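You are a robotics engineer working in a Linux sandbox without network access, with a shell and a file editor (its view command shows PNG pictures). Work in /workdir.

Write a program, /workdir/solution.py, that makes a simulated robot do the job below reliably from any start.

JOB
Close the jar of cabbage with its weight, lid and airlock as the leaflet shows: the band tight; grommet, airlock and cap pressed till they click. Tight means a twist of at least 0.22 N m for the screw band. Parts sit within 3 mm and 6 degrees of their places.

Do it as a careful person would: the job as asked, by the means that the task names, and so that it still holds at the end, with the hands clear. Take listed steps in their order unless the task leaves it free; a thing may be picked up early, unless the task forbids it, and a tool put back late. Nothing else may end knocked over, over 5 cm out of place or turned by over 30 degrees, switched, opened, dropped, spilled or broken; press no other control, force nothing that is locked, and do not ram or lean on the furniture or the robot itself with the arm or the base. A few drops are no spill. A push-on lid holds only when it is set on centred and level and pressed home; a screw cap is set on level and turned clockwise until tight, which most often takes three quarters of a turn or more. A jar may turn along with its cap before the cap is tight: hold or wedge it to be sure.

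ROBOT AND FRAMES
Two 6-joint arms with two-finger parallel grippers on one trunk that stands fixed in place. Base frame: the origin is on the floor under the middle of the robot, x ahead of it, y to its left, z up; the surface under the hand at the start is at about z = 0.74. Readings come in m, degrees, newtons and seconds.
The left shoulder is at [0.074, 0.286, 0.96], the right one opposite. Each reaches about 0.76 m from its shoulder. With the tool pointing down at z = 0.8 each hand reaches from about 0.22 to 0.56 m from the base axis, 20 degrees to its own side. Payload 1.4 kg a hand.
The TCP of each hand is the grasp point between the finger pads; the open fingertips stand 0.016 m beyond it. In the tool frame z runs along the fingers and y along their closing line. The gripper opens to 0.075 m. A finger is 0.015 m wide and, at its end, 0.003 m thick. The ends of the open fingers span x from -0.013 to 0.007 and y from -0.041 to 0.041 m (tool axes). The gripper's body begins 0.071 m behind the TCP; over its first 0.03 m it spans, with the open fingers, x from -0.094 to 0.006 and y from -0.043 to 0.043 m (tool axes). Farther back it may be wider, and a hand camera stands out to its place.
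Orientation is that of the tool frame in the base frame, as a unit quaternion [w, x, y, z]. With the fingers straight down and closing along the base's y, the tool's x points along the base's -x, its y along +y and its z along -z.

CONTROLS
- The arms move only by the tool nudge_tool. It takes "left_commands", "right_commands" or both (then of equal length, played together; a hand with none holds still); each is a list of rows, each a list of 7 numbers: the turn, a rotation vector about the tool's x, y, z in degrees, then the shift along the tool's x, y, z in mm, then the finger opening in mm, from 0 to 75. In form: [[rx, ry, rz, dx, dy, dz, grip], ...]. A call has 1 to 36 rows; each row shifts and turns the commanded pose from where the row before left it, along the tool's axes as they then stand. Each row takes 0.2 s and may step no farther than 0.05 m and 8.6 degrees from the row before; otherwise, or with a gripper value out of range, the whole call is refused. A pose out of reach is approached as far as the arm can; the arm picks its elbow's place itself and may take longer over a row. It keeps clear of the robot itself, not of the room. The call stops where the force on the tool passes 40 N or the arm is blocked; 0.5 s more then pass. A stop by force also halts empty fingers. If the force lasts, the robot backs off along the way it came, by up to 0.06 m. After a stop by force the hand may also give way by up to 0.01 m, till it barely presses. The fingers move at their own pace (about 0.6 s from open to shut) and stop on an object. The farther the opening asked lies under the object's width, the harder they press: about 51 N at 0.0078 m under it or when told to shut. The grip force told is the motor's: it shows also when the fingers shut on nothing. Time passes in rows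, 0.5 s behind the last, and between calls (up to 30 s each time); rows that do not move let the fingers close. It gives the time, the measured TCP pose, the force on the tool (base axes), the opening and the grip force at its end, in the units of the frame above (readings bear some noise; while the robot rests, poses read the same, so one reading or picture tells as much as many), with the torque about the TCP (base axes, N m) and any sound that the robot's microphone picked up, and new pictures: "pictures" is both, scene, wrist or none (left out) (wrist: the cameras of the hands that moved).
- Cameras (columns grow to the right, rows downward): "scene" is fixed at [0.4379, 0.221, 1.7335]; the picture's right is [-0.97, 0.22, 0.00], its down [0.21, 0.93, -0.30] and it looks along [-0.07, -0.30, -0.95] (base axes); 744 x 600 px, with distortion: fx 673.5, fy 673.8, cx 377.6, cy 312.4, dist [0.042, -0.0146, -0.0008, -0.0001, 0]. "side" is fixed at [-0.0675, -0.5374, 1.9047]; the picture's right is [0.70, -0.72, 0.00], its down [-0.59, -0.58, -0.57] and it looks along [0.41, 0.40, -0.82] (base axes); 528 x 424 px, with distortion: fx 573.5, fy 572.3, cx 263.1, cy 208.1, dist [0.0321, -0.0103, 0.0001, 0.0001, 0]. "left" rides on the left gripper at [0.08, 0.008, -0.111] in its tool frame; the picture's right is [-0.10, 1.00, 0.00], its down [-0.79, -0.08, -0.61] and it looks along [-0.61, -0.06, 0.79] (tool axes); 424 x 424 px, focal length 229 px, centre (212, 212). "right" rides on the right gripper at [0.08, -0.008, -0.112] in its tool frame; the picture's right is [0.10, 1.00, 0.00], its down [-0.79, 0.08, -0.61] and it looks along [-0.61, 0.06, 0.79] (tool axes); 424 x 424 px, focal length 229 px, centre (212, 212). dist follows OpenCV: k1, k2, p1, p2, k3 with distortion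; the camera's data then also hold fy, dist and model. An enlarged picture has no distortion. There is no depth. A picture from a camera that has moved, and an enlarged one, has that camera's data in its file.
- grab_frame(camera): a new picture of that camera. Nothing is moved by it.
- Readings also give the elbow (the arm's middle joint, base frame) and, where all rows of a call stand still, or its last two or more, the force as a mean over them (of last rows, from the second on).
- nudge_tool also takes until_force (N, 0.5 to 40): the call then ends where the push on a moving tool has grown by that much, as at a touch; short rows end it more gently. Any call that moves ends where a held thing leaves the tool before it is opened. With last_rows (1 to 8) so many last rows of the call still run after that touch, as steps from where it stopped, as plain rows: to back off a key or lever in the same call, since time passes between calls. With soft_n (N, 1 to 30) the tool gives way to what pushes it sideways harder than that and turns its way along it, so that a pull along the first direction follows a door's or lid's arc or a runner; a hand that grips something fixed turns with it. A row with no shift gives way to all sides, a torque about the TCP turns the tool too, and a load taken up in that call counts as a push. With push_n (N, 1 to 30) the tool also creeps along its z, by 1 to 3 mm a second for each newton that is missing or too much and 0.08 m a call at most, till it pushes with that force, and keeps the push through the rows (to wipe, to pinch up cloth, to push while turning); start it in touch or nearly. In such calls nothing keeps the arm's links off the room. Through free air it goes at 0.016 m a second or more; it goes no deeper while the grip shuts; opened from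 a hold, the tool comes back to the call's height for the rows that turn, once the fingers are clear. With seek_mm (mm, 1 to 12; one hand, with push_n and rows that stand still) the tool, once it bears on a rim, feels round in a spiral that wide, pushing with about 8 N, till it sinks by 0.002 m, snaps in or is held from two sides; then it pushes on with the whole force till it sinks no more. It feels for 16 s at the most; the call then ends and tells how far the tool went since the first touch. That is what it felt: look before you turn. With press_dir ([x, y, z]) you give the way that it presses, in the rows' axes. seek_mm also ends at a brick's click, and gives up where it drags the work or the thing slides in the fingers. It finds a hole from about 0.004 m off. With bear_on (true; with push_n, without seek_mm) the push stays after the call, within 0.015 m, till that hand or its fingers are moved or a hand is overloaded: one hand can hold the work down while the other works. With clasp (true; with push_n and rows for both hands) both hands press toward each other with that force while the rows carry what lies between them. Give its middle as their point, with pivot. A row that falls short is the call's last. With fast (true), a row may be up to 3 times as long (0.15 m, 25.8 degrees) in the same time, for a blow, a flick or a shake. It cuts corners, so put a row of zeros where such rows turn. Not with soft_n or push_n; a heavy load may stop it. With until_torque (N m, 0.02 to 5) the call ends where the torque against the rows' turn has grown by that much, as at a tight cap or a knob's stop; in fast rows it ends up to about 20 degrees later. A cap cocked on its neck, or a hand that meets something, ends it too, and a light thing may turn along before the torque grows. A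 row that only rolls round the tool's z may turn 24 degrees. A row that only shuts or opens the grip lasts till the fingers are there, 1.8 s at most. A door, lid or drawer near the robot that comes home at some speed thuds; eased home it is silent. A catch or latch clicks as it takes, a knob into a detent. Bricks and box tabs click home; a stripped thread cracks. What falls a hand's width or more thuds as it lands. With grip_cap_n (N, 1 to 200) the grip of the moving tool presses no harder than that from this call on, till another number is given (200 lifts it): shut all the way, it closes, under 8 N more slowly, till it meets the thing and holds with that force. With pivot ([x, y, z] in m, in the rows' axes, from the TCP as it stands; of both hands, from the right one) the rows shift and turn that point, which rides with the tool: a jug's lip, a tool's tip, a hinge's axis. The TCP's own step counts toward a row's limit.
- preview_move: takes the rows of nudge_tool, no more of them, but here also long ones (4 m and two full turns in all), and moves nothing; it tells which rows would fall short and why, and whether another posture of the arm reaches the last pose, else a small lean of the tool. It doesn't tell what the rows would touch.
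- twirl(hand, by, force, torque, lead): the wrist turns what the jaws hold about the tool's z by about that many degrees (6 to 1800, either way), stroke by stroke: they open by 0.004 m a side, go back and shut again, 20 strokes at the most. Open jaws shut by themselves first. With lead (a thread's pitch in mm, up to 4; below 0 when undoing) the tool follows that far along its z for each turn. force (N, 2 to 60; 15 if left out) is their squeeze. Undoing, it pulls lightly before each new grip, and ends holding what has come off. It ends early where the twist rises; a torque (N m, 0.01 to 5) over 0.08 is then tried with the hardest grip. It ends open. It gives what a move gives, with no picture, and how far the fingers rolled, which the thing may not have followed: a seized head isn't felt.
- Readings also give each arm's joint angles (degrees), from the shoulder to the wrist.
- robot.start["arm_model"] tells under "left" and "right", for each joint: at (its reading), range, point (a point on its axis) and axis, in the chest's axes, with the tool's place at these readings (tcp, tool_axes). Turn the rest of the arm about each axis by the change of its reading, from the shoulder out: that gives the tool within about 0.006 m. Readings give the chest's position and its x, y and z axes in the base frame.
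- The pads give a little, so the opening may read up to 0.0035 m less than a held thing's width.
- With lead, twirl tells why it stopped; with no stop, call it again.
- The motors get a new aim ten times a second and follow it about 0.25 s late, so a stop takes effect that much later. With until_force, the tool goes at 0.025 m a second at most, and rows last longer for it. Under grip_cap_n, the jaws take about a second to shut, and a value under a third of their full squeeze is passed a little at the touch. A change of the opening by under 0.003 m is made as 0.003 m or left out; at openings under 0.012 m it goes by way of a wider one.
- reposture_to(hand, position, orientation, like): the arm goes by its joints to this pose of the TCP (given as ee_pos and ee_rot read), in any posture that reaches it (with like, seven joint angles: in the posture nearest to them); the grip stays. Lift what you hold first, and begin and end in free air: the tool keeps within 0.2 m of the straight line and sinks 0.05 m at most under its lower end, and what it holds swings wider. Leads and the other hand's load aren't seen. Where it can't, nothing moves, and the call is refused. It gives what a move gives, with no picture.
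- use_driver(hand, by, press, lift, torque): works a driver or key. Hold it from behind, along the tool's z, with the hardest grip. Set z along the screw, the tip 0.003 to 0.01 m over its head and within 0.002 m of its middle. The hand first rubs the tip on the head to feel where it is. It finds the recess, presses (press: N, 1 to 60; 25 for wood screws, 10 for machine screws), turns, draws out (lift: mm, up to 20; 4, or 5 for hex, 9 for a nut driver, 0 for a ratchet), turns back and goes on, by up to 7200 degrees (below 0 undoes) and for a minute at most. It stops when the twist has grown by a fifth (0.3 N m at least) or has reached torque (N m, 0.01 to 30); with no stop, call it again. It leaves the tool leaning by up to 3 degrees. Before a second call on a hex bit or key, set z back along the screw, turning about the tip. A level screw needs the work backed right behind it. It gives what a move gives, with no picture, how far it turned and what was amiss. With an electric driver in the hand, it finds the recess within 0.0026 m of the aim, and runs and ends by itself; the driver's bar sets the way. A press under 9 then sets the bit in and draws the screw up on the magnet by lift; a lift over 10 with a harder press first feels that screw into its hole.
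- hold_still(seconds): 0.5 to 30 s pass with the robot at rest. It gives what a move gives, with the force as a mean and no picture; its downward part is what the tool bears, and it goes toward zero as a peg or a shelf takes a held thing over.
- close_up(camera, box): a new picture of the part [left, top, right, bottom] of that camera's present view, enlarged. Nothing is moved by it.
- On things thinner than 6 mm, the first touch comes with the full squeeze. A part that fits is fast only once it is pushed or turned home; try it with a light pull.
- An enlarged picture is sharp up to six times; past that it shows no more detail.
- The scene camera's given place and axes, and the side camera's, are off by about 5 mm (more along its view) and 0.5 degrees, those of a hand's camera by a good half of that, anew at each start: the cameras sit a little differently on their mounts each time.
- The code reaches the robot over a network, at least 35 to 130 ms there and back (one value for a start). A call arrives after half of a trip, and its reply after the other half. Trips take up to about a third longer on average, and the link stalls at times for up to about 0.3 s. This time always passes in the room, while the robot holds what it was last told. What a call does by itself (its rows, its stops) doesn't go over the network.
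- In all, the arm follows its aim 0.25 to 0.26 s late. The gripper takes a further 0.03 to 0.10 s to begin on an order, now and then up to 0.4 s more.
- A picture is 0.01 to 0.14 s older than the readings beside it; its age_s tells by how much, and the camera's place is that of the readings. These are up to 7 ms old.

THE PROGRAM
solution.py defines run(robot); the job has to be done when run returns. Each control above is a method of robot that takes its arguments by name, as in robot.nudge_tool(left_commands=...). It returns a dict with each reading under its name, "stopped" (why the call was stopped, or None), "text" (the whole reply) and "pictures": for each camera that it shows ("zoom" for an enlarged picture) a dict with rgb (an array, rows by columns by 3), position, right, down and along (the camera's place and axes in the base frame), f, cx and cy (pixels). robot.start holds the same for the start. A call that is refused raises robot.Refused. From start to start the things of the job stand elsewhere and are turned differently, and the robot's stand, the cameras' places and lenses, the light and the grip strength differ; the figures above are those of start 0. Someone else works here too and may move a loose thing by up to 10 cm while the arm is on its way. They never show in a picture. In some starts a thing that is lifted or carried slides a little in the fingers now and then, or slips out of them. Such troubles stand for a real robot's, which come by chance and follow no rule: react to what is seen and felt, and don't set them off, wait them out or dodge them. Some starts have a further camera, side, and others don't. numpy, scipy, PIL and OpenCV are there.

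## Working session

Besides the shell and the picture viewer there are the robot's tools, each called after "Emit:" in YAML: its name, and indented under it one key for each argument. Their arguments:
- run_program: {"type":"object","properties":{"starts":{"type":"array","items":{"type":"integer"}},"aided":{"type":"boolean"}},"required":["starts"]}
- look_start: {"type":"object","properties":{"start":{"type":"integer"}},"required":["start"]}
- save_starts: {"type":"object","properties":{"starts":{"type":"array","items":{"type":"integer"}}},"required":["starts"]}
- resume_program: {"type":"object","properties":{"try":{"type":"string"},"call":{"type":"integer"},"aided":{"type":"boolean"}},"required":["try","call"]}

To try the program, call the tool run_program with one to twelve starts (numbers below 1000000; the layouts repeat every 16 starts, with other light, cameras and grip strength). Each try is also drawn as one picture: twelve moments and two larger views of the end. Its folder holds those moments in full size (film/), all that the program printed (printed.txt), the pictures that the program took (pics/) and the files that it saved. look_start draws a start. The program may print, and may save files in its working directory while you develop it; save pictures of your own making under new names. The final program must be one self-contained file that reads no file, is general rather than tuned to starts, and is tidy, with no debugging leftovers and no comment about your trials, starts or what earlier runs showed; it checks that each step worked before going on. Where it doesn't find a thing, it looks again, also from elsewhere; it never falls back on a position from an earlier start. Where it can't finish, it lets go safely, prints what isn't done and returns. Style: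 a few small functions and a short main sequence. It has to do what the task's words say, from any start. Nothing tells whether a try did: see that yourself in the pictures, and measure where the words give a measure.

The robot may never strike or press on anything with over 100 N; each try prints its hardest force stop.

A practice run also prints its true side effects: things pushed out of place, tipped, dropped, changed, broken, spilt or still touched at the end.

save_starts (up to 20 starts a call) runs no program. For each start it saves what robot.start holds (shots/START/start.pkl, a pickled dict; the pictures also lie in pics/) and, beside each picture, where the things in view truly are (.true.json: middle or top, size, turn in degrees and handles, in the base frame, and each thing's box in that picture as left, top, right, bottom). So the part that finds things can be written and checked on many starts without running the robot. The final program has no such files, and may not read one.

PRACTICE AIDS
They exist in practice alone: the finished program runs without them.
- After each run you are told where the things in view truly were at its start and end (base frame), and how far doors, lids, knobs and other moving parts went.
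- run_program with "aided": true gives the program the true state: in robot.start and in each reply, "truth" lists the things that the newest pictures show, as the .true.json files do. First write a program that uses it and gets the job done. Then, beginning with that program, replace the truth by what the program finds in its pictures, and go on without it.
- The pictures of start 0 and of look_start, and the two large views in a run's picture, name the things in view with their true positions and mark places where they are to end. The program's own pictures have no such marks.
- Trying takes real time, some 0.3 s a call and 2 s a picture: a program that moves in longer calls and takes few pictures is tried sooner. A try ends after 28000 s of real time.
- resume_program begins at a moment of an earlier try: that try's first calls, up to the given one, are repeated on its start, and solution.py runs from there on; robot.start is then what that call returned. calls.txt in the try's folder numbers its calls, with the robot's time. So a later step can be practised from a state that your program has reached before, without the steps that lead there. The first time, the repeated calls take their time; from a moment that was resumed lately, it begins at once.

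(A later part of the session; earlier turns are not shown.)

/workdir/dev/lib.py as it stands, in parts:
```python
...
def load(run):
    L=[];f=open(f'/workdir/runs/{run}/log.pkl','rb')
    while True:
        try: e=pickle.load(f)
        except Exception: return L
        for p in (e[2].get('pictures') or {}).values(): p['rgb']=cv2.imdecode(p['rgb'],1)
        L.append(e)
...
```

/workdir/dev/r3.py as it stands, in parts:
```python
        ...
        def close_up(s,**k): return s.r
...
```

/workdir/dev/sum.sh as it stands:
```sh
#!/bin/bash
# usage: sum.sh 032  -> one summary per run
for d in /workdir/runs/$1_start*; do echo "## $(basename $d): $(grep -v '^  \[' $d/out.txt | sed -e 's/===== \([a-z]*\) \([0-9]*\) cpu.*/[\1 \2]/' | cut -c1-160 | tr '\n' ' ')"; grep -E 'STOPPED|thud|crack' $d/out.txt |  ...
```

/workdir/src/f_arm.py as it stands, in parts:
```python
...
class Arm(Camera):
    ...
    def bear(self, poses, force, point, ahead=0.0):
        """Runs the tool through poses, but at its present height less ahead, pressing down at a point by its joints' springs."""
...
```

Emit:
run_program:
  starts: [97,102,103,104,106,99,105,107,108,109,110,98]
  aided: true

```text
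start 97: the program ran to its end; ended at 1894 s after 1247 calls; force stops 0; side effects: none; picture: runs/041_start97/film.png
truly, at the start (base frame, m): fermenting jar middle [0.504, -0.053, 0.821], turned 105.0 degrees; clay weight middle [0.495, 0.127, 0.768], turned 137.0 degrees; sealing ring middle [0.544, 0.21, 0.762], turned -87.0 degrees; pierced lid middle [0.394, 0.104, 0.753], turned 167.0 degrees; float bell middle [0.483, -0.145, 0.774], turned 42.0 degrees; screw band middle [0.437, 0.228, 0.768], turned -44.0 degrees; rubber grommet middle [0.389, -0.178, 0.75], turned -91.0 degrees; airlock body middle [0.571, -0.247, 0.757], turned 3.0 degrees; airlock cap middle [0.444, -0.246, 0.764], turned -90.0 degrees; airlock board middle [0.48, -0.21, 0.749], turned -90.0 degrees; lid board middle [0.5, 0.161, 0.749], turned -87.0 degrees
truly, at the end (base frame, m): fermenting jar middle [0.504, -0.052, 0.821], turned 100.0 degrees; clay weight middle [0.505, -0.052, 0.888], turned 121.0 degrees; sealing ring middle [0.504, -0.052, 0.901], turned -115.0 degrees; pierced lid middle [0.504, -0.052, 0.909], turned 127.0 degrees; float bell middle [0.505, -0.054, 0.955], turned 51.0 degrees; screw band middle [0.504, -0.052, 0.9], turned 102.0 degrees; rubber grommet middle [0.504, -0.052, 0.918], turned -16.0 degrees; airlock body middle [0.504, -0.052, 0.949], turned -172.0 degrees; airlock cap middle [0.504, -0.052, 0.984], turned -97.0 degrees

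start 102: the program ran to its end; ended at 1834 s after 1289 calls; force stops 0; side effects: none; picture: runs/041_start102/film.png
truly, at the start (base frame, m): fermenting jar middle [0.479, -0.064, 0.821], turned -13.0 degrees; clay weight middle [0.53, 0.143, 0.768], turned -139.0 degrees; sealing ring middle [0.531, 0.245, 0.762], turned -130.0 degrees; pierced lid middle [0.442, 0.046, 0.753], turned -100.0 degrees; float bell middle [0.318, -0.264, 0.751], turned -91.0 degrees; screw band middle [0.391, 0.146, 0.763], turned -151.0 degrees; rubber grommet middle [0.515, -0.238, 0.749], turned 107.0 degrees; airlock body middle [0.422, -0.399, 0.757], turned 7.0 degrees; airlock cap middle [0.416, -0.338, 0.758], turned 0.0 degrees; lid board middle [0.492, 0.163, 0.749], turned -82.0 degrees; airlock board middle [0.43, -0.26, 0.749], turned -90.0 degrees
truly, at the end (base frame, m): fermenting jar middle [0.478, -0.064, 0.821], turned -22.0 degrees; clay weight middle [0.478, -0.064, 0.888], turned -173.0 degrees; sealing ring middle [0.478, -0.063, 0.901], turned -151.0 degrees; pierced lid middle [0.478, -0.064, 0.909], turned -83.0 degrees; float bell middle [0.48, -0.062, 0.955], turned 49.0 degrees; screw band middle [0.478, -0.064, 0.9], turned -15.0 degrees; rubber grommet middle [0.478, -0.064, 0.918], turned 155.0 degrees; airlock body middle [0.478, -0.064, 0.949], turned -164.0 degrees; airlock cap middle [0.478, -0.064, 0.984], turned 84.0 degrees
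truly, parts that move: pizza box right side turns from 90 (shut) to 0 (open) degrees: 0 at the start, 0 to 0 on the way, 0 at the end

start 103: the program ran to its end; ended at 1713 s after 1108 calls; force stops 0; side effects: none; picture: runs/041_start103/film.png
truly, at the start (base frame, m): fermenting jar middle [0.401, 0.013, 0.821], turned -57.0 degrees; clay weight middle [0.476, 0.182, 0.768], turned 29.0 degrees; sealing ring middle [0.46, 0.324, 0.762], turned 63.0 degrees; pierced lid middle [0.342, 0.145, 0.753], turned 109.0 degrees; float bell middle [0.437, -0.055, 0.751], turned -174.0 degrees; screw band middle [0.307, 0.344, 0.761], turned -21.0 degrees; rubber grommet middle [0.271, -0.116, 0.748], turned 88.0 degrees; airlock body middle [0.492, -0.294, 0.757], turned 124.0 degrees; airlock cap middle [0.416, -0.144, 0.764], turned 63.0 degrees; lid board middle [0.402, 0.257, 0.749], turned -87.0 degrees; airlock board middle [0.38, -0.16, 0.749], turned -90.0 degrees; airlock leaflet middle [0.68, 0.061, 0.873], turned -75.0 degrees
truly, at the end (base frame, m): fermenting jar middle [0.402, 0.015, 0.821], turned -66.0 degrees; clay weight middle [0.402, 0.015, 0.888], turned -4.0 degrees; sealing ring middle [0.402, 0.014, 0.901], turned 1.0 degrees; pierced lid middle [0.402, 0.014, 0.909], turned 110.0 degrees; float bell middle [0.403, 0.017, 0.955], turned 130.0 degrees; screw band middle [0.402, 0.015, 0.9], turned 60.0 degrees; rubber grommet middle [0.402, 0.014, 0.918], turned 163.0 degrees; airlock body middle [0.402, 0.014, 0.949], turned 3.0 degrees; airlock cap middle [0.402, 0.014, 0.984], turned 74.0 degrees

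start 104: the program ran to its end; ended at 3565 s after 1332 calls; force stops 0; side effects: kraut seal on the floor; picture: runs/041_start104/film.png
truly, at the start (base frame, m): fermenting jar middle [0.528, -0.033, 0.821], turned -158.0 degrees; clay weight middle [0.62, 0.16, 0.761], turned -74.0 degrees; sealing ring middle [0.545, 0.216, 0.762], turned -118.0 degrees; pierced lid middle [0.446, 0.14, 0.766], turned 117.0 degrees; float bell middle [0.438, -0.164, 0.774], turned -83.0 degrees; screw band middle [0.52, 0.331, 0.763], turned 61.0 degrees; rubber grommet middle [0.404, -0.177, 0.758], turned -83.0 degrees; airlock body middle [0.581, -0.172, 0.757], turned 96.0 degrees; airlock cap middle [0.422, -0.265, 0.764], turned 84.0 degrees; airlock board middle [0.444, -0.209, 0.749], turned -83.0 degrees; lid board middle [0.504, 0.214, 0.749], turned -63.0 degrees
truly, at the end (base frame, m): fermenting jar middle [0.528, -0.033, 0.821], turned -158.0 degrees; clay weight middle [0.528, -0.034, 0.888], turned -79.0 degrees; sealing ring middle [0.828, 0.588, 0.004], turned 11.0 degrees; pierced lid middle [0.446, 0.14, 0.766], turned 117.0 degrees; float bell middle [0.438, -0.164, 0.774], turned -83.0 degrees; screw band middle [0.52, 0.331, 0.763], turned 61.0 degrees; rubber grommet middle [0.404, -0.177, 0.758], turned -83.0 degrees; airlock body middle [0.581, -0.172, 0.757], turned 96.0 degrees; airlock cap middle [0.453, -0.231, 0.764], turned 100.0 degrees

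start 106: the program ran to its end; ended at 1483 s after 1009 calls; force stops 0; side effects: none; picture: runs/041_start106/film.png
truly, at the start (base frame, m): fermenting jar middle [0.491, 0.033, 0.821], turned 24.0 degrees; clay weight middle [0.485, 0.172, 0.768], turned -84.0 degrees; sealing ring middle [0.454, 0.286, 0.762], turned -164.0 degrees; pierced lid middle [0.393, 0.163, 0.766], turned -84.0 degrees; float bell middle [0.434, -0.144, 0.774], turned 45.0 degrees; screw band middle [0.384, 0.254, 0.768], turned -84.0 degrees; rubber grommet middle [0.394, -0.124, 0.758], turned -90.0 degrees; airlock body middle [0.493, -0.259, 0.757], turned -99.0 degrees; airlock cap middle [0.372, -0.19, 0.764], turned 33.0 degrees; airlock board middle [0.43, -0.16, 0.749], turned -90.0 degrees; lid board middle [0.434, 0.213, 0.749], turned -84.0 degrees
truly, at the end (base frame, m): fermenting jar middle [0.495, 0.035, 0.821], turned 14.0 degrees; clay weight middle [0.495, 0.034, 0.888], turned -108.0 degrees; sealing ring middle [0.496, 0.035, 0.901], turned 162.0 degrees; pierced lid middle [0.496, 0.034, 0.909], turned -96.0 degrees; float bell middle [0.496, 0.033, 0.955], turned 68.0 degrees; screw band middle [0.495, 0.035, 0.9], turned 66.0 degrees; rubber grommet middle [0.496, 0.034, 0.918], turned -75.0 degrees; airlock body middle [0.496, 0.034, 0.949], turned -152.0 degrees; airlock cap middle [0.496, 0.034, 0.984], turned 58.0 degrees

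start 99: the program ran to its end; ended at 2312 s after 916 calls; force stops 0; side effects: none; picture: runs/041_start99/film.png
truly, at the start (base frame, m): fermenting jar middle [0.417, -0.059, 0.821], turned 156.0 degrees; clay weight middle [0.401, 0.055, 0.768], turned -164.0 degrees; sealing ring middle [0.425, 0.173, 0.762], turned -88.0 degrees; pierced lid middle [0.336, 0.078, 0.766], turned -88.0 degrees; float bell middle [0.511, -0.255, 0.756], turned -114.0 degrees; screw band middle [0.309, 0.223, 0.762], turned 56.0 degrees; rubber grommet middle [0.412, -0.177, 0.748], turned 91.0 degrees; airlock body middle [0.535, -0.396, 0.757], turned 15.0 degrees; airlock cap middle [0.355, -0.312, 0.759], turned -153.0 degrees; airlock board middle [0.43, -0.26, 0.749], turned -90.0 degrees; lid board middle [0.381, 0.126, 0.749], turned -88.0 degrees
truly, at the end (base frame, m): fermenting jar middle [0.417, -0.059, 0.821], turned 156.0 degrees; clay weight middle [0.418, -0.059, 0.888], turned -176.0 degrees; sealing ring middle [0.425, 0.173, 0.762], turned -88.0 degrees; pierced lid middle [0.336, 0.078, 0.766], turned -88.0 degrees; float bell middle [0.511, -0.255, 0.756], turned -114.0 degrees; screw band middle [0.309, 0.223, 0.762], turned 56.0 degrees; rubber grommet middle [0.412, -0.177, 0.748], turned 91.0 degrees; airlock body middle [0.535, -0.396, 0.757], turned 15.0 degrees; airlock cap middle [0.355, -0.312, 0.759], turned -153.0 degrees

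start 105: the program ran to its end; ended at 1713 s after 1036 calls; force stops 0; side effects: none; picture: runs/041_start105/film.png
truly, at the start (base frame, m): fermenting jar middle [0.407, -0.085, 0.821], turned 157.0 degrees; clay weight middle [0.447, 0.1, 0.768], turned 89.0 degrees; sealing ring middle [0.397, 0.184, 0.762], turned -112.0 degrees; pierced lid middle [0.298, 0.109, 0.766], turned -134.0 degrees; float bell middle [0.347, -0.3, 0.756], turned 10.0 degrees; screw band middle [0.272, 0.216, 0.761], turned -24.0 degrees; rubber grommet middle [0.362, -0.18, 0.748], turned 105.0 degrees; airlock body middle [0.543, -0.265, 0.757], turned 129.0 degrees; airlock cap middle [0.419, -0.305, 0.764], turned 151.0 degrees; airlock board middle [0.43, -0.26, 0.749], turned -90.0 degrees; lid board middle [0.376, 0.147, 0.749], turned -78.0 degrees
truly, at the end (base frame, m): fermenting jar middle [0.499, -0.069, 0.821], turned 147.0 degrees; clay weight middle [0.498, -0.069, 0.888], turned 97.0 degrees; sealing ring middle [0.499, -0.069, 0.901], turned -153.0 degrees; pierced lid middle [0.499, -0.069, 0.909], turned -176.0 degrees; float bell middle [0.5, -0.071, 0.955], turned 118.0 degrees; screw band middle [0.499, -0.069, 0.9], turned 62.0 degrees; rubber grommet middle [0.499, -0.069, 0.918], turned 143.0 degrees; airlock body middle [0.499, -0.069, 0.949], turned -167.0 degrees; airlock cap middle [0.499, -0.069, 0.984], turned 177.0 degrees
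truly, parts that move: pizza box right front ear turns from 90 (shut) to 0 (open) degrees: -0 at the start, -0 to -0 on the way, -0 at the end; pizza box right side turns from 90 (shut) to 0 (open) degrees: 0 at the start, 0 to 0 on the way, 0 at the end

start 107: the program ran to its end; ended at 1518 s after 1006 calls; force stops 0; side effects: none; picture: runs/041_start107/film.png
truly, at the start (base frame, m): fermenting jar middle [0.44, 0.082, 0.821], turned 120.0 degrees; clay weight middle [0.503, 0.226, 0.768], turned -53.0 degrees; sealing ring middle [0.525, 0.319, 0.762], turned -178.0 degrees; pierced lid middle [0.408, 0.265, 0.766], turned 63.0 degrees; float bell middle [0.506, -0.042, 0.774], turned -164.0 degrees; screw band middle [0.413, 0.415, 0.763], turned 8.0 degrees; rubber grommet middle [0.42, -0.081, 0.758], turned -76.0 degrees; airlock body middle [0.507, -0.133, 0.781], turned -76.0 degrees; airlock cap middle [0.437, -0.151, 0.764], turned -76.0 degrees; lid board middle [0.458, 0.31, 0.749], turned -113.0 degrees; airlock board middle [0.463, -0.107, 0.749], turned -76.0 degrees
truly, at the end (base frame, m): fermenting jar middle [0.44, 0.083, 0.821], turned 114.0 degrees; clay weight middle [0.44, 0.082, 0.888], turned -83.0 degrees; sealing ring middle [0.44, 0.083, 0.901], turned 136.0 degrees; pierced lid middle [0.44, 0.082, 0.909], turned 29.0 degrees; float bell middle [0.442, 0.083, 0.955], turned 176.0 degrees; screw band middle [0.44, 0.083, 0.9], turned 63.0 degrees; rubber grommet middle [0.441, 0.082, 0.917], turned -71.0 degrees; airlock body middle [0.441, 0.082, 0.949], turned -45.0 degrees; airlock cap middle [0.441, 0.082, 0.983], turned -65.0 degrees

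start 108: the program ran to its end; ended at 1090 s after 725 calls; force stops 1, the hardest at 874 N; side effects: kraut jar on the floor; kraut seal on the floor; kraut lid on the floor; kraut band on the floor; kraut airlock on the floor; kraut weight broken; picture: runs/041_start108/film.png
truly, at the start (base frame, m): fermenting jar middle [0.438, -0.021, 0.821], turned -21.0 degrees; clay weight middle [0.487, 0.098, 0.768], turned 41.0 degrees; sealing ring middle [0.567, 0.173, 0.762], turned -41.0 degrees; pierced lid middle [0.415, 0.177, 0.766], turned -109.0 degrees; float bell middle [0.538, -0.185, 0.774], turned -157.0 degrees; screw band middle [0.473, 0.289, 0.764], turned -15.0 degrees; rubber grommet middle [0.397, -0.156, 0.748], turned 71.0 degrees; airlock body middle [0.6, -0.325, 0.757], turned 48.0 degrees; airlock cap middle [0.45, -0.21, 0.764], turned 83.0 degrees; airlock board middle [0.48, -0.21, 0.749], turned -90.0 degrees; lid board middle [0.493, 0.177, 0.749], turned -118.0 degrees
truly, at the end (base frame, m): fermenting jar middle [0.259, 0.451, 0.046], turned 135.0 degrees; clay weight middle [-8.15, 3.45, -59.99], turned 18.0 degrees; sealing ring middle [0.316, 0.508, 0.046], turned 135.0 degrees; pierced lid middle [0.322, 0.513, 0.045], turned 135.0 degrees; float bell middle [0.538, -0.185, 0.774], turned -157.0 degrees; screw band middle [0.316, 0.507, 0.046], turned -45.0 degrees; rubber grommet middle [0.328, 0.519, 0.045], turned -45.0 degrees; airlock body middle [1.972, 5.65, 0.017], turned 122.0 degrees; airlock cap middle [0.45, -0.21, 0.764], turned 83.0 degrees
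truly, parts that move: pizza box right lid wing turns from 90 (shut) to 0 (open) degrees: 0 at the start, 0 to 0 on the way, 0 at the end

start 109: the program ran to its end; ended at 1533 s after 935 calls; force stops 0; side effects: none; picture: runs/041_start109/film.png
truly, at the start (base frame, m): fermenting jar middle [0.568, -0.128, 0.821], turned -14.0 degrees; clay weight middle [0.61, 0.068, 0.768], turned 160.0 degrees; sealing ring middle [0.54, 0.175, 0.762], turned 158.0 degrees; pierced lid middle [0.468, 0.041, 0.766], turned 166.0 degrees; float bell middle [0.562, -0.24, 0.774], turned 83.0 degrees; screw band middle [0.438, 0.148, 0.768], turned 118.0 degrees; rubber grommet middle [0.497, -0.274, 0.758], turned -88.0 degrees; airlock body middle [0.593, -0.445, 0.757], turned -167.0 degrees; airlock cap middle [0.512, -0.328, 0.764], turned -137.0 degrees; airlock board middle [0.534, -0.309, 0.749], turned -88.0 degrees; lid board middle [0.517, 0.087, 0.749], turned -71.0 degrees
truly, at the end (base frame, m): fermenting jar middle [0.57, -0.127, 0.821], turned -25.0 degrees; clay weight middle [0.569, -0.128, 0.888], turned 138.0 degrees; sealing ring middle [0.57, -0.127, 0.901], turned 119.0 degrees; pierced lid middle [0.57, -0.127, 0.909], turned 143.0 degrees; float bell middle [0.568, -0.127, 0.955], turned 96.0 degrees; screw band middle [0.57, -0.127, 0.9], turned -103.0 degrees; rubber grommet middle [0.57, -0.127, 0.918], turned -62.0 degrees; airlock body middle [0.57, -0.127, 0.949], turned -42.0 degrees; airlock cap middle [0.57, -0.127, 0.984], turned -113.0 degrees
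truly, parts that move: pizza box right side turns from 90 (shut) to 0 (open) degrees: 0 at the start, 0 to 0 on the way, 0 at the end

start 110: the program ran to its end; ended at 1997 s after 1285 calls; force stops 0; side effects: none; picture: runs/041_start110/film.png
truly, at the start (base frame, m): fermenting jar middle [0.488, -0.047, 0.821], turned -85.0 degrees; clay weight middle [0.55, 0.105, 0.761], turned -115.0 degrees; sealing ring middle [0.505, 0.195, 0.762], turned -137.0 degrees; pierced lid middle [0.394, 0.086, 0.766], turned -108.0 degrees; float bell middle [0.368, -0.197, 0.751], turned 103.0 degrees; screw band middle [0.343, 0.243, 0.762], turned 32.0 degrees; rubber grommet middle [0.577, -0.244, 0.748], turned -64.0 degrees; airlock body middle [0.506, -0.244, 0.781], turned -91.0 degrees; airlock cap middle [0.443, -0.265, 0.764], turned -147.0 degrees; lid board middle [0.445, 0.177, 0.749], turned -72.0 degrees; airlock board middle [0.47, -0.208, 0.749], turned -91.0 degrees
truly, at the end (base frame, m): fermenting jar middle [0.49, -0.042, 0.821], turned -99.0 degrees; clay weight middle [0.49, -0.043, 0.888], turned -107.0 degrees; sealing ring middle [0.489, -0.042, 0.901], turned -173.0 degrees; pierced lid middle [0.49, -0.041, 0.909], turned -136.0 degrees; float bell middle [0.49, -0.043, 0.955], turned 23.0 degrees; screw band middle [0.49, -0.042, 0.9], turned 140.0 degrees; rubber grommet middle [0.49, -0.041, 0.918], turned 114.0 degrees; airlock body middle [0.49, -0.041, 0.949], turned 6.0 degrees; airlock cap middle [0.49, -0.041, 0.984], turned -124.0 degrees
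truly, parts that move: pizza box right side turns from 90 (shut) to 0 (open) degrees: 0 at the start, 0 to 0 on the way, 0 at the end

start 98: the program ran to its end; ended at 1818 s after 1097 calls; force stops 0; side effects: none; picture: runs/041_start98/film.png
truly, at the start (base frame, m): fermenting jar middle [0.453, -0.108, 0.821], turned -89.0 degrees; clay weight middle [0.51, 0.065, 0.768], turned -31.0 degrees; sealing ring middle [0.483, 0.199, 0.762], turned -89.0 degrees; pierced lid middle [0.411, 0.071, 0.766], turned 32.0 degrees; float bell middle [0.423, -0.174, 0.751], turned 180.0 degrees; screw band middle [0.376, 0.155, 0.768], turned 89.0 degrees; rubber grommet middle [0.349, -0.221, 0.748], turned 137.0 degrees; airlock body middle [0.505, -0.376, 0.757], turned -99.0 degrees; airlock cap middle [0.367, -0.327, 0.757], turned 32.0 degrees; airlock board middle [0.43, -0.26, 0.749], turned -90.0 degrees; lid board middle [0.438, 0.152, 0.749], turned -89.0 degrees
truly, at the end (base frame, m): fermenting jar middle [0.452, -0.107, 0.821], turned -98.0 degrees; clay weight middle [0.451, -0.108, 0.888], turned -52.0 degrees; sealing ring middle [0.452, -0.107, 0.901], turned 118.0 degrees; pierced lid middle [0.453, -0.107, 0.909], turned 57.0 degrees; float bell middle [0.452, -0.106, 0.955], turned -122.0 degrees; screw band middle [0.452, -0.107, 0.9], turned -132.0 degrees; rubber grommet middle [0.453, -0.107, 0.918], turned 167.0 degrees; airlock body middle [0.453, -0.107, 0.949], turned -174.0 degrees; airlock cap middle [0.453, -0.107, 0.984], turned -180.0 degrees
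```

```bash
cd /workdir && cp -r src bak/src_041 && dev/sum.sh 041 | cut -c1-700
```

```text
## 041_start102: [weight 51] [ring 176] ring: the left arm was stopped: stopped in row 8 (left hand): the held thing left the tool; the commanded pose is now the measured one [lid 323] [band 392] [grommet 629] [body 779] [bell 950] [cap 1165] the jar is closed calls 1289 cpu 308 
  [200] STOPPED: stopped in row 8 (left hand): the held thing left the tool; the commanded pose is now the measured one 
  [650] STOPPED: stopped in row 1 (right hand): the held thing left the tool; the commanded pose is now the measured one 
## 041_start103: [weight 50] [ring 189] [lid 250] [band 313] [grommet 532] [body 686] [bell 832] [cap 1002] the jar is closed calls 1108 cpu 332 
## 041_start104: [weight 43] weight: the weight is not where it was [ring 286] ring: the ring is not seen in the fingers ring: the left arm was stopped: stopped in row 12 (left hand): the held thing left the tool; the commanded pose is now the measured one ring: the ring was not found ring: the ring was not found ring: the ring was not found ring: the ring was not found ring: the ring was not found ring: the ring was not found ring: the ring was not found ring: the ring was not found ring: the ring was not found ring: the ring was not found ring: the ring was not found the ring could not be put in place; not done: ring, lid, band, grommet, body, bell, cap calls 1332 cpu 1027 
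  [357] STOPPED: stopped in row 12 (left hand): the held thing left the tool; the commanded pose is now the measured one thud, thud
## 041_start105: [weight 49] [ring 123] [lid 199] [band 254] [grommet 527] [body 649] [bell 779] [cap 944] the jar is closed calls 1036 cpu 281 
## 041_start106: [weight 43] [ring 132] [lid 215] [band 289] [grommet 535] [body 710] [bell 809] [cap 877] the jar is closed calls 1009 cpu 209 
## 041_start107: [weight 49] [ring 114] [lid 190] [band 268] [grommet 499] [body 619] [bell 739] [cap 875] the jar is closed calls 1006 cpu 228 
## 041_start108: [weight 47] [ring 119] [lid 171] [band 240] [grommet 456] [body 549] body: the body did not click body: the jar was not found body: the jar was not found body: the jar was not found body: the jar was not found body: the jar was not found body: the jar was not found body: the jar was not found body: the jar was not found body: the jar was not found body: the jar was not found the body could not be put in place; not done: body, bell, cap calls 725 cpu 169 
  [665] STOPPED: stopped in row 2 (right hand): the force on the tool passed its limit at 874 N (the readings are from after the stop); the commanded 
  [666]  thud, thud, thud, thud
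  [667]  thud
## 041_start109: [weight 48] [ring 103] [lid 171] [band 251] [grommet 456] [body 651] [bell 757] [cap 808] the jar is closed calls 935 cpu 193 
  [480] STOPPED: stopped in row 1 (right hand): the held thing left the tool; the commanded pose is now the measured one 
## 041_start110: [weight 40] [ring 150] [lid 218] [band 281] [grommet 502] [body 652] body: the body did not click body: the body is not seen on the jar [bell 891] [cap 1171] the jar is closed calls 1285 cpu 308 
  [769] STOPPED: stopped in row 2 (right hand): the held thing left the tool; the commanded pose is now the measured one thud
## 041_start97: [weight 53] [ring 118] [lid 210] [band 281] [grommet 510] grommet: the left hand could not be lowered grommet: the left arm was stopped: stopped in row 30 (left hand): the held thing left the tool; the commanded pose is now the measured one grommet: the left arm was stopped: stopped in row 5 (left hand): the held thing left the tool; the commanded pose is now the measured one [body 753] [bell 921] [cap 1125] the jar is closed calls 1247 cpu 342 
  [553] STOPPED: stopped in row 1 (left hand): the held thing left the tool; the commanded pose is now the measured one 
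  [556] STOPPED: stopped in row 30 (left hand): the held thing left the tool; the commanded pose is now the measured one 
  [559] STOPPED: stopped in row 5 (left hand): the held thing left the tool; the commanded pose is now the measured one 
## 041_start98: [weight 46] [ring 174] ring: the left arm was stopped: stopped in row 15 (left hand): the held thing left the tool; the commanded pose is now the measured one [lid 273] lid: the lid is not seen in the fingers [band 350] [grommet 592] [body 698] [bell 829] [cap 993] the jar is closed calls 1097 cpu 312 
  [203] STOPPED: stopped in row 15 (left hand): the held thing left the tool; the commanded pose is now the measured one thud
## 041_start99: [weight 53] weight: the weight is not seen on the jar weight: no fingertip gets there weight: the weight is not where it was weight: the weight is not where it was weight: the weight is not where it was weight: the weight is not where it was weight: the weight is not where it was weight: the weight is not where it was weight: the weight was not found weight: the weight was not found weight: the weight is not where it was weight: the weight is not where it was the weight could not be put in place; not done: weight, ring, lid, band, grommet, body, bell, cap calls 916 cpu 856 
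```

```bash
cd /workdir && n=$(grep -n "STOPPED" runs/041_start108/out.txt | head -1 | cut -d: -f1); sed -n "$((n-14)),$((n+6))p" runs/041_start108/out.txt | cut -c1-200; cat dev/calls.py
```

```text
  [621] register right 0.67 [ 0.7  0.2 -0.1] elbow 128
  [622] register left 0.75 [-0.3  0.3  0.2] elbow 112
  [622]   measure grommet [0.6, 0.78] moved [ 0.  -0.  -0.   0.2 -0. ] at [  0.7   0.2 169.4] t0 TRUE [  1.   0. 170.] t0
  [622]   measure body [0.67, 0.7] moved [-0.5 -0.4  0.1  0.2 -0.6] at [  1.4  -0.  190.3] t1 TRUE [  1.  -1. 190.] t1
  [629] lowered, left -0.1 [ 0.1  0.5  0.4 -0.1 -0.1  0.5]
  [632] register left 0.64 [-0.8  0.1  0.6] elbow 112
  [633] register right 0.65 [ 0.7 -1.5 -0.5] elbow 135
  [633]   measure body [0.73, 0.65] moved [ 0.3 -0.1 -0.2 -0.2 -0.3] at [  1.    0.2 174.1] t0 TRUE [  1.   0. 174.] t0
  [633]   measure body [0.73, 0.65] moved [ 0.2 -0.1 -0.2 -0.2 -0.3] at [  1.    0.2 174.1] t0 TRUE [  1.   0. 174.] t0
  [633] INSPECT body [0.3 4.8 0.4] TRUE [  1.   0. 174.] t0
  [633] pressing right lean 20 most 33
  [641] register right 0.7 [-0.6  1.   2.7] elbow 36
  [646] register right 0.7 [-0.2  0.7 -0.5] elbow 46
  [654] register right 0.71 [ 0.4 -0.8 -0.3] elbow 48
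  [665] STOPPED: stopped in row 2 (right hand): the force on the tool passed its limit at 874 N (the readings are from after the stop); the commanded pose is now the measured one crash, thud, thud, th
  [666]  thud, thud, thud, thud
  [667]  thud
body: the body did not click
  [674] jar 0.05 [-15.61  -5.96] [0.259, 0.451, 0.046] 135.0 90
body: the jar was not found
  [681] jar 0.05 [-15.76  -6.  ] [0.259, 0.451, 0.046] 135.0 90
import sys;sys.path.insert(0,'/workdir/dev')
import pickle,numpy as np
run,a,b=sys.argv[1],int(sys.argv[2]),int(sys.argv[3])
f=open(f'/workdir/runs/{run}/log.pkl','rb');i=0
while i<=b:
    try: n,kw,r=pickle.load(f)
    except Exception: break
    if i>=a:
        side=next((s for s in('left','right') if s+'_commands' in kw),None)
        if side:
            rows=np.array(kw[side+'_commands'])
            print(i,side[0],len(rows),'rot',rows[:,:3].sum(0).round(1),'sh',rows[:,3:6].sum(0).round(1),'g',round(rows[-1,6],1),kw.get('grip_cap_n',''),'|',np.round(np.array(r[side+'_ee_pos'])*1000,1),'w',round(r[side+'_width']*1000,1),r[side+'_grip_force'],r[side+'_force'],(r['stopped'] or '')[:70],r.get('heard') or '')
        else: print(i,n,kw)
    i+=1
```

```bash
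cd /workdir && python3 dev/calls.py 041_start108 652 667 | cut -c1-170; awk '$1>655 && $1<668' runs/041_start108/bear.txt | cut -c1-120; python3 - <<'EOF'
import pickle
f=open('/workdir/runs/041_start108/log.pkl','rb')
for i in range(667):
    n,kw,r=pickle.load(f)
    if i>=660: print(i,r['right_joint angles'] if 'right_joint angles' in r else None)
    if i==665: print(r['text'][:900])
EOF
```

```text
652 r 1 rot [-0.  -0.1  0.2] sh [-0.2 -0.5  2.4] g 13.0  | [ 436.3  -15.5 1015.3] w 14.5 0.1 [-1.7, -1.6, -1.6]  
653 r 1 rot [-0.1 -0.1  0.1] sh [-0.1 -0.   1.9] g 13.0  | [ 437.4  -14.8 1012.8] w 14.5 0.1 [2.9, 2.1, 1.1]  
654 close_up {'camera': 'right', 'box': [104, 23, 329, 247]}
655 r 1 rot [-0. -0.  0.] sh [-0.5  0.8 -0.1] g 13.0  | [ 437.2  -15.1 1011.7] w 14.5 0.0 [-0.4, 0.0, -0.2]  
656 r 1 rot [ 0.  -0.1 -0.1] sh [-1.2  1.2 -1.9] g 13.0  | [ 437.5  -13.7 1016.1] w 14.5 0.1 [2.2, 0.7, 0.0]  
657 r 1 rot [-0.1  0.4 -0. ] sh [1.7 0.5 1.5] g 13.0  | [ 436.1  -13.6 1012.8] w 14.5 0.1 [0.2, 0.5, 0.8]  
658 r 1 rot [ 0.  -0.1  0.2] sh [-0.3 -0.6 -1. ] g 13.0  | [ 436.8  -14.3 1012.6] w 14.5 0.2 [-0.7, -0.9, -0.4]  
659 r 1 rot [ 0.  -0.1 -0. ] sh [-0.5  0.3 -1.2] g 13.0  | [ 436.4  -13.7 1013.4] w 14.5 0.1 [-0.3, -0.7, -0.7]  
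660 r 10 rot [ 0.  0. -0.] sh [ 7.8  0.1 17.4] g 13.0  | [435.7 -14.6 997.2] w 11.6 0.0 [0.3, 1.5, 3.5]  
661 r 2 rot [-0.3  1.5  0.1] sh [4.8 0.6 3.7] g 13.0  | [434.5 -14.8 996.8] w 11.3 0.1 [1.0, 0.2, 0.0]  
662 r 2 rot [-0.3  1.5  0.1] sh [5.8 0.6 6.1] g 13.0  | [434.7 -15.  996.3] w 11.3 0.0 [1.0, 1.5, 4.0]  
663 r 2 rot [-0.3  1.5  0.1] sh [5.8 0.6 6.2] g 13.0  | [434.5 -14.8 995.5] w 11.3 0.0 [-0.2, -0.8, 3.7]  
664 r 2 rot [-0.3  1.5  0.1] sh [5.8 0.6 6.5] g 13.0  | [434.5 -14.5 995. ] w 11.3 0.1 [1.2, -0.1, 7.2]  
665 r 2 rot [-0.3  1.5  0.1] sh [5.7 0.6 6.2] g 13.0  | [ 514.3   68.9 1245.8] w 13.0 0.0 [4.1, 3.6, -4.9] stopped in row 2 (right hand): the force on the tool passed its
666 r 1 rot [0. 0. 0.] sh [ 0.  0. -0.] g 13.0  | [ 493.3   55.9 1274.2] w 13.6 0.0 [0.0, 0.3, 1.1]  thud, thud, thud, thud
667 r 1 rot [0. 0. 0.] sh [ 0.  0. -0.] g 0.0  | [ 490.6   54.4 1277.7] w 0.0 16.0 [-0.5, -0.2, -1.7]  thud
661 press_home 2.0 True [-1.9 -0.6 -2.  -0.1  0.3  0. ] [1.0, 0.2, 0.0] [0.0, 0.0, 0.03] 11.3 
662 press_home 4.0 True [-1.7 -0.8 -2.5 -0.2  0.4  0. ] [1.0, 1.5, 4.0] [-0.06, 0.02, 0.0] 11.3 
663 press_home 6.0 True [-1.9 -0.6 -3.3 -0.2  0.5  0. ] [-0.2, -0.8, 3.7] [-0.01, -0.01, 0.02] 11.3 
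664 press_home 8.0 True [-1.9 -0.3 -3.8 -0.2  0.5  0. ] [1.2, -0.1, 7.2] [0.0, -0.02, 0.02] 11.3 
665 press_home 10.0 False [ 85.9  89.4 237.2  43.6 -38.1  -2.8] [4.1, 3.6, -4.9] [0.21, -0.22, 0.04] 13.0 crash, thud, t
660 [36.7, 35.4, 0.0, 54.6, 67.1, 85.3, -12.3]
661 [36.8, 35.4, 0.0, 54.6, 67.3, 85.3, -12.3]
662 [36.7, 35.6, 0.0, 54.4, 67.5, 85.2, -12.3]
663 [36.8, 35.6, 0.0, 54.5, 67.5, 85.3, -12.3]
664 [36.8, 35.6, 0.0, 54.5, 67.4, 85.3, -12.3]
665 [36.2, 27.4, 0.0, 44.9, 26.7, 79.2, -1.9]
clock: 1039.0
left_ee_pos: [0.1072, 0.5611, 1.0868]
left_ee_rot: [0.198, -0.618, 0.743, 0.163]
left_force: [0.9, -1.2, -0.1]
left_ft_torque: [0.02, 0.0, 0.02]
left_width: 0.0737
left_grip_force: 0.1
left_joint angles: [-79.9, -14.5, 0.0, 94.5, 70.3, 89.7, -0.3]
left_elbow: [0.0522, 0.255, 1.216]
right_ee_pos: [0.5143, 0.0689, 1.2458]
right_ee_rot: [0.597, -0.305, 0.695, 0.259]
right_force: [4.1, 3.6, -4.9]
right_ft_torque: [0.21, -0.22, 0.04]
right_width: 0.013
right_grip_force: 0.0
right_joint angles: [36.2, 27.4, 0.0, 44.9, 26.7, 79.2, -1.9]
right_elbow: [0.174, -0.2162, 1.1941]
right joints allow a turn about the tool's z of: [120.0, -110.0]
chest position: [0.0006, 0.0003, 0.9601]
chest axes: [[1.0, 0.0002, -0.0004], [-0.0002, 1.0, -0.0001], [0.0004, 0.0001, 1.0]]
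heard: crash, thud, thud, thud, thud
stops so far: 1, the hardest at 874 N
stopped in row 2 (right hand): the force on th
666 [36.4, 24.4, 0.0, 42.5, 31.3, 79.3, -2.0]
```

```bash
cd /workdir && awk '/===== body/,/===== bell/' runs/041_start110/out.txt | grep -v "register\|measure" | cut -c1-170; awk '$1>745 && $1<772' runs/041_start110/bear.txt | cut -c1-120;  python3 dev/calls.py 041_start110 766 770 | cut -c1-170
```

```text
===== body 652 cpu 155
  [656] jar 0.78 [ 0.02 -0.02] [0.49, -0.042, 0.821] -99.0 0
  [662] recognise body 2 sh 0.62 ev 2.7 riv 1.0 t0 [ 0.49 -0.25]
  [662] located body [  14.  -202.6    4.4] t0 TRUE [  16. -202.    4.] t0
  [662] plan right lean 30 w 34.0 [ 0.59  0.12 15.21] value 2.51 None
  [665] aim body 0.63 [  13.9 -202.2    3.9] t0 TRUE [  16. -202.    4.] t0
  [685] took body width 32.7 13.9
  [741] lowered, left 0.3 [0.1 0.5 0.9 0.  0.  0. ]
  [745] INSPECT body [0.1 4.7 0.5] TRUE [  0.   0. 174.] t0
  [745] pressing right lean 38 most 27
body: the body did not click
  [777] jar 0.49 [ 0.05 -0.01] [0.49, -0.042, 0.821] -99.0 0
body: the body is not seen on the jar
  [789] jar 0.77 [-0.06  0.01] [0.49, -0.042, 0.821] -99.0 0
  [792] recognise body 1 sh 0.75 ev 1.8 riv 0.4 t90 [ 0.59 -0.25]
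  [797] recognise body 2 sh 0.69 ev 3.0 riv 0.3 t90 [ 0.59 -0.25]
  [797] located body [ 112.8 -202.   -19.6] t90 TRUE [ 115. -202.  -20.] t90
  [797] plan right lean 60 w 34.0 [ 2.75  8.46 29.35] value 1.21 None
  [800] aim body 0.69 [ 115.8 -201.1  -18.8] t90 TRUE [ 115. -202.  -20.] t90
  [814] took body width 33.1 14.5
  [839] lowered, left 0.4 [-0.   0.6  1.4 -0.1  0.1  0. ]
  [843] INSPECT body [0.1 4.6 0.6] TRUE [ -1.   0. 174.] t0
  [843] pressing right lean 38 most 27
  [879]  snap
  [885] jar 0.67 [0.1  0.05] [0.49, -0.042, 0.821] -99.0 0
  [891] INSPECT body [0.1 3.1 0.3] TRUE [ -1.   0. 172.] t0
===== bell 891 cpu 222
769 press_home 2.0 False [-6.4 -0.7 -0.3 -0.3  1.   0.2] [0.0, 0.4, 0.9] [0.01, 0.01, -0.01] 14.1 thud
766 r 1 rot [-0.  -0.1  0.1] sh [0.7 0.3 0.7] g 13.0  | [ 486.4  -42.1 1001.4] w 28.1 13.4 [-0.8, -0.3, -0.2]  
767 r 1 rot [ 0.2  0.1 -0.2] sh [ 0.2 -1.2 -0.6] g 13.0  | [ 485.6  -43.  1001.5] w 28.1 13.8 [1.4, 1.8, 0.4]  
768 r 10 rot [-0.  0.  0.] sh [ 7.6  0.6 17.3] g 13.0  | [488.  -44.1 987.5] w 28.1 13.4 [1.8, 2.0, 1.7]  
769 r 2 rot [ 0.9  1.5 -1. ] sh [ 6.2 -2.3  2.2] g 13.0  | [483.2 -45.1 987.3] w 14.1 0.0 [0.0, 0.4, 0.9] stopped in row 2 (right hand): the held thing left the tool; the
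770 r 1 rot [0. 0. 0.] sh [0. 0. 0.] g 13.0  | [483.2 -45.1 987.2] w 14.1 0.0 [-0.8, -0.4, -0.5]  
```

```bash
cd /workdir && python3 - <<'EOF'
import glob,os
for d in sorted(glob.glob('runs/0[34][13]_start*')):
    o=open(d+'/out.txt').read()
    if '===== body' not in o or d.startswith('runs/031'): continue
    L=o[o.index('===== body'):].split('=====')[1];a=int(L.split()[1]);
    rest=o[o.index('===== body'):].split('=====');b=int(rest[2].split()[1]) if len(rest)>2 else 9999
    lean=[l.split()[4] for l in L.split('\n') if 'pressing' in l]
    rows=[l for l in open(d+'/bear.txt') if 'press_home' in l and a<int(l.split()[0])<b]
    print(d[5:],lean,' '.join(f"{l.split()[2][:-2]}:{l.split('[')[1].split(']')[0].split()[2]}/{l.split(']')[-1].split()[0]}" for l in rows[::2]+rows[-1:]))
EOF
cat > solution.py <<'EOF'
import numpy as np
def run(robot):
    import pickle
    f=open('/workdir/runs/041_start108/log.pkl','rb')
    for i in range(666): n,kw,r=pickle.load(f)
    for k in range(6):
        r=robot.nudge_tool(**kw)
        print(k,r['right_ee_pos'],r['right_width'],r['right_force'],r['stopped'],r.get('heard'))
        if r['stopped'] or r.get('heard'): break
EOF
```

```text
033_start80 ['18'] 2:-1.4/11.5 6:-2.1/11.5 10:-2.7/11.5 14:-3.4/11.5 16:-5.7/10.7
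033_start82 ['20'] 2:-0.7/12.0 6:-1./12.0 10:-1.5/12.0 14:-1.9/11.7 18:-2.5/11.7 22:-4./11.4 22:-4./11.4
033_start84 ['20'] 2:-1.1/13.0 6:-2.2/12.5 10:-3.2/12.5 14:-5./12.5 18:-7.3/12.3 18:-7.3/12.3
033_start85 ['18'] 2:-1.3/11.9 6:-3.2/11.0 10:-4./11.2 14:-5.1/11.2 18:-5.8/11.2 20:-6.8/11.2
033_start87 ['18'] 2:7./13.3 6:-2.1/12.9 10:-2.5/12.9 14:-3.4/12.9 18:-4.4/12.9 20:-5.4/12.6
033_start93 ['45'] 2:2./12.1 6:0.1/12.1 10:-1.9/11.7 14:-3.9/11.7 18:-6.3/11.7 18:-6.3/11.7
033_start94 ['35'] 2:-1./11.0 6:-2.1/11.0 10:-3./11.0 14:-4.9/11.0 18:-6./11.0 20:-7.8/11.0
033_start95 ['18'] 2:7.7/12.0 6:-1.5/11.1 10:-2.4/11.1 14:-3.4/11.1 18:-4.1/11.1 18:-4.1/11.1
041_start102 ['25'] 2:-2.2/11.8 6:-3.2/11.8 10:-4.4/11.6 14:-5.1/11.6 18:-7.3/11.2 18:-7.3/11.2
041_start103 ['18'] 2:-1.4/12.0 6:-2.7/11.6 10:-3.5/11.6 14:-4.4/11.6 18:-6.3/11.4 18:-6.3/11.4
041_start105 ['38'] 2:1.9/12.2 6:0.8/11.9 10:-2.7/11.6 14:-5.2/11.2 16:-6.2/10.9
041_start106 ['40'] 2:1.6/12.0 6:-0./11.6 10:-1.2/11.6 14:-4.4/11.7 18:-5.6/11.6 18:-5.6/11.6
041_start107 ['18'] 2:-0.8/12.8 6:-1.7/12.8 10:-4.5/11.2 14:-5.1/11.2 18:-6.1/11.2 20:-7.1/11.2
041_start108 ['20'] 2:-2./11.3 6:-3.3/11.3 10:237.2/13.0 10:237.2/13.0
041_start109 ['45'] 2:2.3/12.3 6:0.4/12.0 10:-1.8/12.0 14:-3.8/11.8 18:-6.2/11.4 22:-9.6/11.4 22:-9.6/11.4
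041_start110 ['38', '38'] 2:-0.3/14.1 4:2.4/11.0 8:0.9/11.0 12:0.1/11.0 16:-1.5/11.4 18:-2.3/11.4
041_start97 ['38'] 2:3.3/13.3 6:0.9/12.8 10:-0.7/12.8 14:-2.4/12.8 18:-5.8/11.7 18:-5.8/11.7
041_start98 ['20'] 2:0.8/13.3 6:-0.8/12.6 10:-1.4/12.6 14:-1.9/12.6 18:-3.1/12.6 18:-3.1/12.6
```

Emit:
resume_program:
  try: "041_start108"
  call: 664
  aided: true

```text
start 108: the program ran to its end; ended at 1039 s after 1 calls; force stops 1, the hardest at 731 N; side effects: none; picture: runs/042_start108/film.png
truly, at the start (base frame, m): fermenting jar middle [0.438, -0.021, 0.821], turned -21.0 degrees; clay weight middle [0.487, 0.098, 0.768], turned 41.0 degrees; sealing ring middle [0.567, 0.173, 0.762], turned -41.0 degrees; pierced lid middle [0.415, 0.177, 0.766], turned -109.0 degrees; float bell middle [0.538, -0.185, 0.774], turned -157.0 degrees; screw band middle [0.473, 0.289, 0.764], turned -15.0 degrees; rubber grommet middle [0.397, -0.156, 0.748], turned 71.0 degrees; airlock body middle [0.6, -0.325, 0.757], turned 48.0 degrees; airlock cap middle [0.45, -0.21, 0.764], turned 83.0 degrees; airlock board middle [0.48, -0.21, 0.749], turned -90.0 degrees; lid board middle [0.493, 0.177, 0.749], turned -118.0 degrees
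truly, at the end (base frame, m): fermenting jar middle [0.586, -0.327, 0.788], turned -36.0 degrees; clay weight middle [0.534, -0.371, 0.773], turned -47.0 degrees; sealing ring middle [0.526, -0.378, 0.773], turned 71.0 degrees; pierced lid middle [0.52, -0.383, 0.771], turned 122.0 degrees; float bell middle [0.532, -0.223, 0.769], turned 169.0 degrees; screw band middle [0.526, -0.377, 0.773], turned -62.0 degrees; rubber grommet middle [0.514, -0.388, 0.769], turned -170.0 degrees; airlock body middle [0.49, -0.409, 0.763], turned -59.0 degrees; airlock cap middle [0.45, -0.21, 0.764], turned 82.0 degrees; lid board middle [0.493, 0.177, 0.749], turned -118.0 degrees; airlock board middle [0.48, -0.21, 0.749], turned -90.0 degrees
0 [0.3679, 0.0408, 1.0978] 0.0116 [0.4, 0.2, -1.3] stopped in row 2 (right hand): the force on the tool passed its limit at 731 N (the readings are from after the stop); the commanded pose is now the measured one snap, thud, thud, thud
```

```bash
cd /workdir && cat > solution.py <<'EOF'
import numpy as np,cv2
def run(robot):
    import pickle
    f=open('/workdir/runs/041_start108/log.pkl','rb')
    for i in range(666): n,kw,r=pickle.load(f)
    print(np.round(kw['right_commands'],2))
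    ims=[]
    for cam,box in (('right',[130,50,300,220]),('scene',None),('side',None)):
        if cam not in robot.start['pictures'] and cam!='right' and cam!='scene': 
            try: robot.grab_frame(camera=cam)
            except Exception: continue
        if box is None:
            r=robot.grab_frame(camera=cam);p=r['pictures'][cam];d=np.array([0.438,-0.021,0.975])-p['position']
            u=p['cx']+p['f']*(d@p['right'])/(d@p['along']);v=p['cy']+p['f']*(d@p['down'])/(d@p['along']);box=[int(u-50),int(v-50),int(u+50),int(v+50)]
        r=robot.close_up(camera=cam,box=box);ims.append(cv2.resize(r['pictures']['zoom']['rgb'],(500,500)))
        print([(t['name'],t['centre'],t['tilt']) for t in r['truth'] if t['name'] in('airlock body','rubber grommet','fermenting jar','pierced lid')])
    cv2.imwrite('v.png',np.hstack(ims)[...,::-1])
EOF
```

```text
(no output)
```

Emit:
resume_program:
  try: "041_start108"
  call: 664
  aided: true

```text
start 108: the program ran to its end; ended at 1039 s after 6 calls; force stops 0; side effects: kraut airlock is still touched; picture: runs/043_start108/film.png
truly, at the start (base frame, m): fermenting jar middle [0.438, -0.021, 0.821], turned -21.0 degrees; clay weight middle [0.487, 0.098, 0.768], turned 41.0 degrees; sealing ring middle [0.567, 0.173, 0.762], turned -41.0 degrees; pierced lid middle [0.415, 0.177, 0.766], turned -109.0 degrees; float bell middle [0.538, -0.185, 0.774], turned -157.0 degrees; screw band middle [0.473, 0.289, 0.764], turned -15.0 degrees; rubber grommet middle [0.397, -0.156, 0.748], turned 71.0 degrees; airlock body middle [0.6, -0.325, 0.757], turned 48.0 degrees; airlock cap middle [0.45, -0.21, 0.764], turned 83.0 degrees; airlock board middle [0.48, -0.21, 0.749], turned -90.0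 degrees; lid board middle [0.493, 0.177, 0.749], turned -118.0 degrees
truly, at the end (base frame, m): fermenting jar middle [0.437, -0.019, 0.821], turned -32.0 degrees; clay weight middle [0.438, -0.019, 0.888], turned 18.0 degrees; pierced lid middle [0.438, -0.019, 0.909], turned -131.0 degrees; float bell middle [0.538, -0.185, 0.774], turned -157.0 degrees; screw band middle [0.437, -0.019, 0.9], turned 61.0 degrees; rubber grommet middle [0.438, -0.019, 0.918], turned 108.0 degrees; airlock body middle [0.438, -0.02, 0.95], turned 50.0 degrees; airlock cap middle [0.45, -0.21, 0.764], turned 83.0 degrees; airlock board middle [0.48, -0.21, 0.749], turned -90.0 degrees; lid board middle [0.493, 0.177, 0.749], turned -118.0 degrees; airlock leaflet middle [0.753, 0.026, 0.873], turned -96.0 degrees
[[-0.28  1.53  0.12  5.66  0.57  6.2  13.  ]
 [ 0.   -0.    0.    0.    0.    0.   13.  ]]
[('fermenting jar', [0.437, -0.019, 0.821], 0), ('pierced lid', [0.438, -0.019, 0.909], 0), ('rubber grommet', [0.438, -0.019, 0.918], 0), ('airlock body', [0.438, -0.02, 0.95], 0)]
[('fermenting jar', [0.437, -0.019, 0.821], 0), ('pierced lid', [0.438, -0.019, 0.909], 0), ('rubber grommet', [0.438, -0.019, 0.918], 0), ('airlock body', [0.438, -0.02, 0.95], 0)]
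[('fermenting jar', [0.437, -0.019, 0.821], 0), ('pierced lid', [0.438, -0.019, 0.909], 0), ('rubber grommet', [0.438, -0.019, 0.918], 0), ('airlock body', [0.438, -0.02, 0.95], 0)]
```

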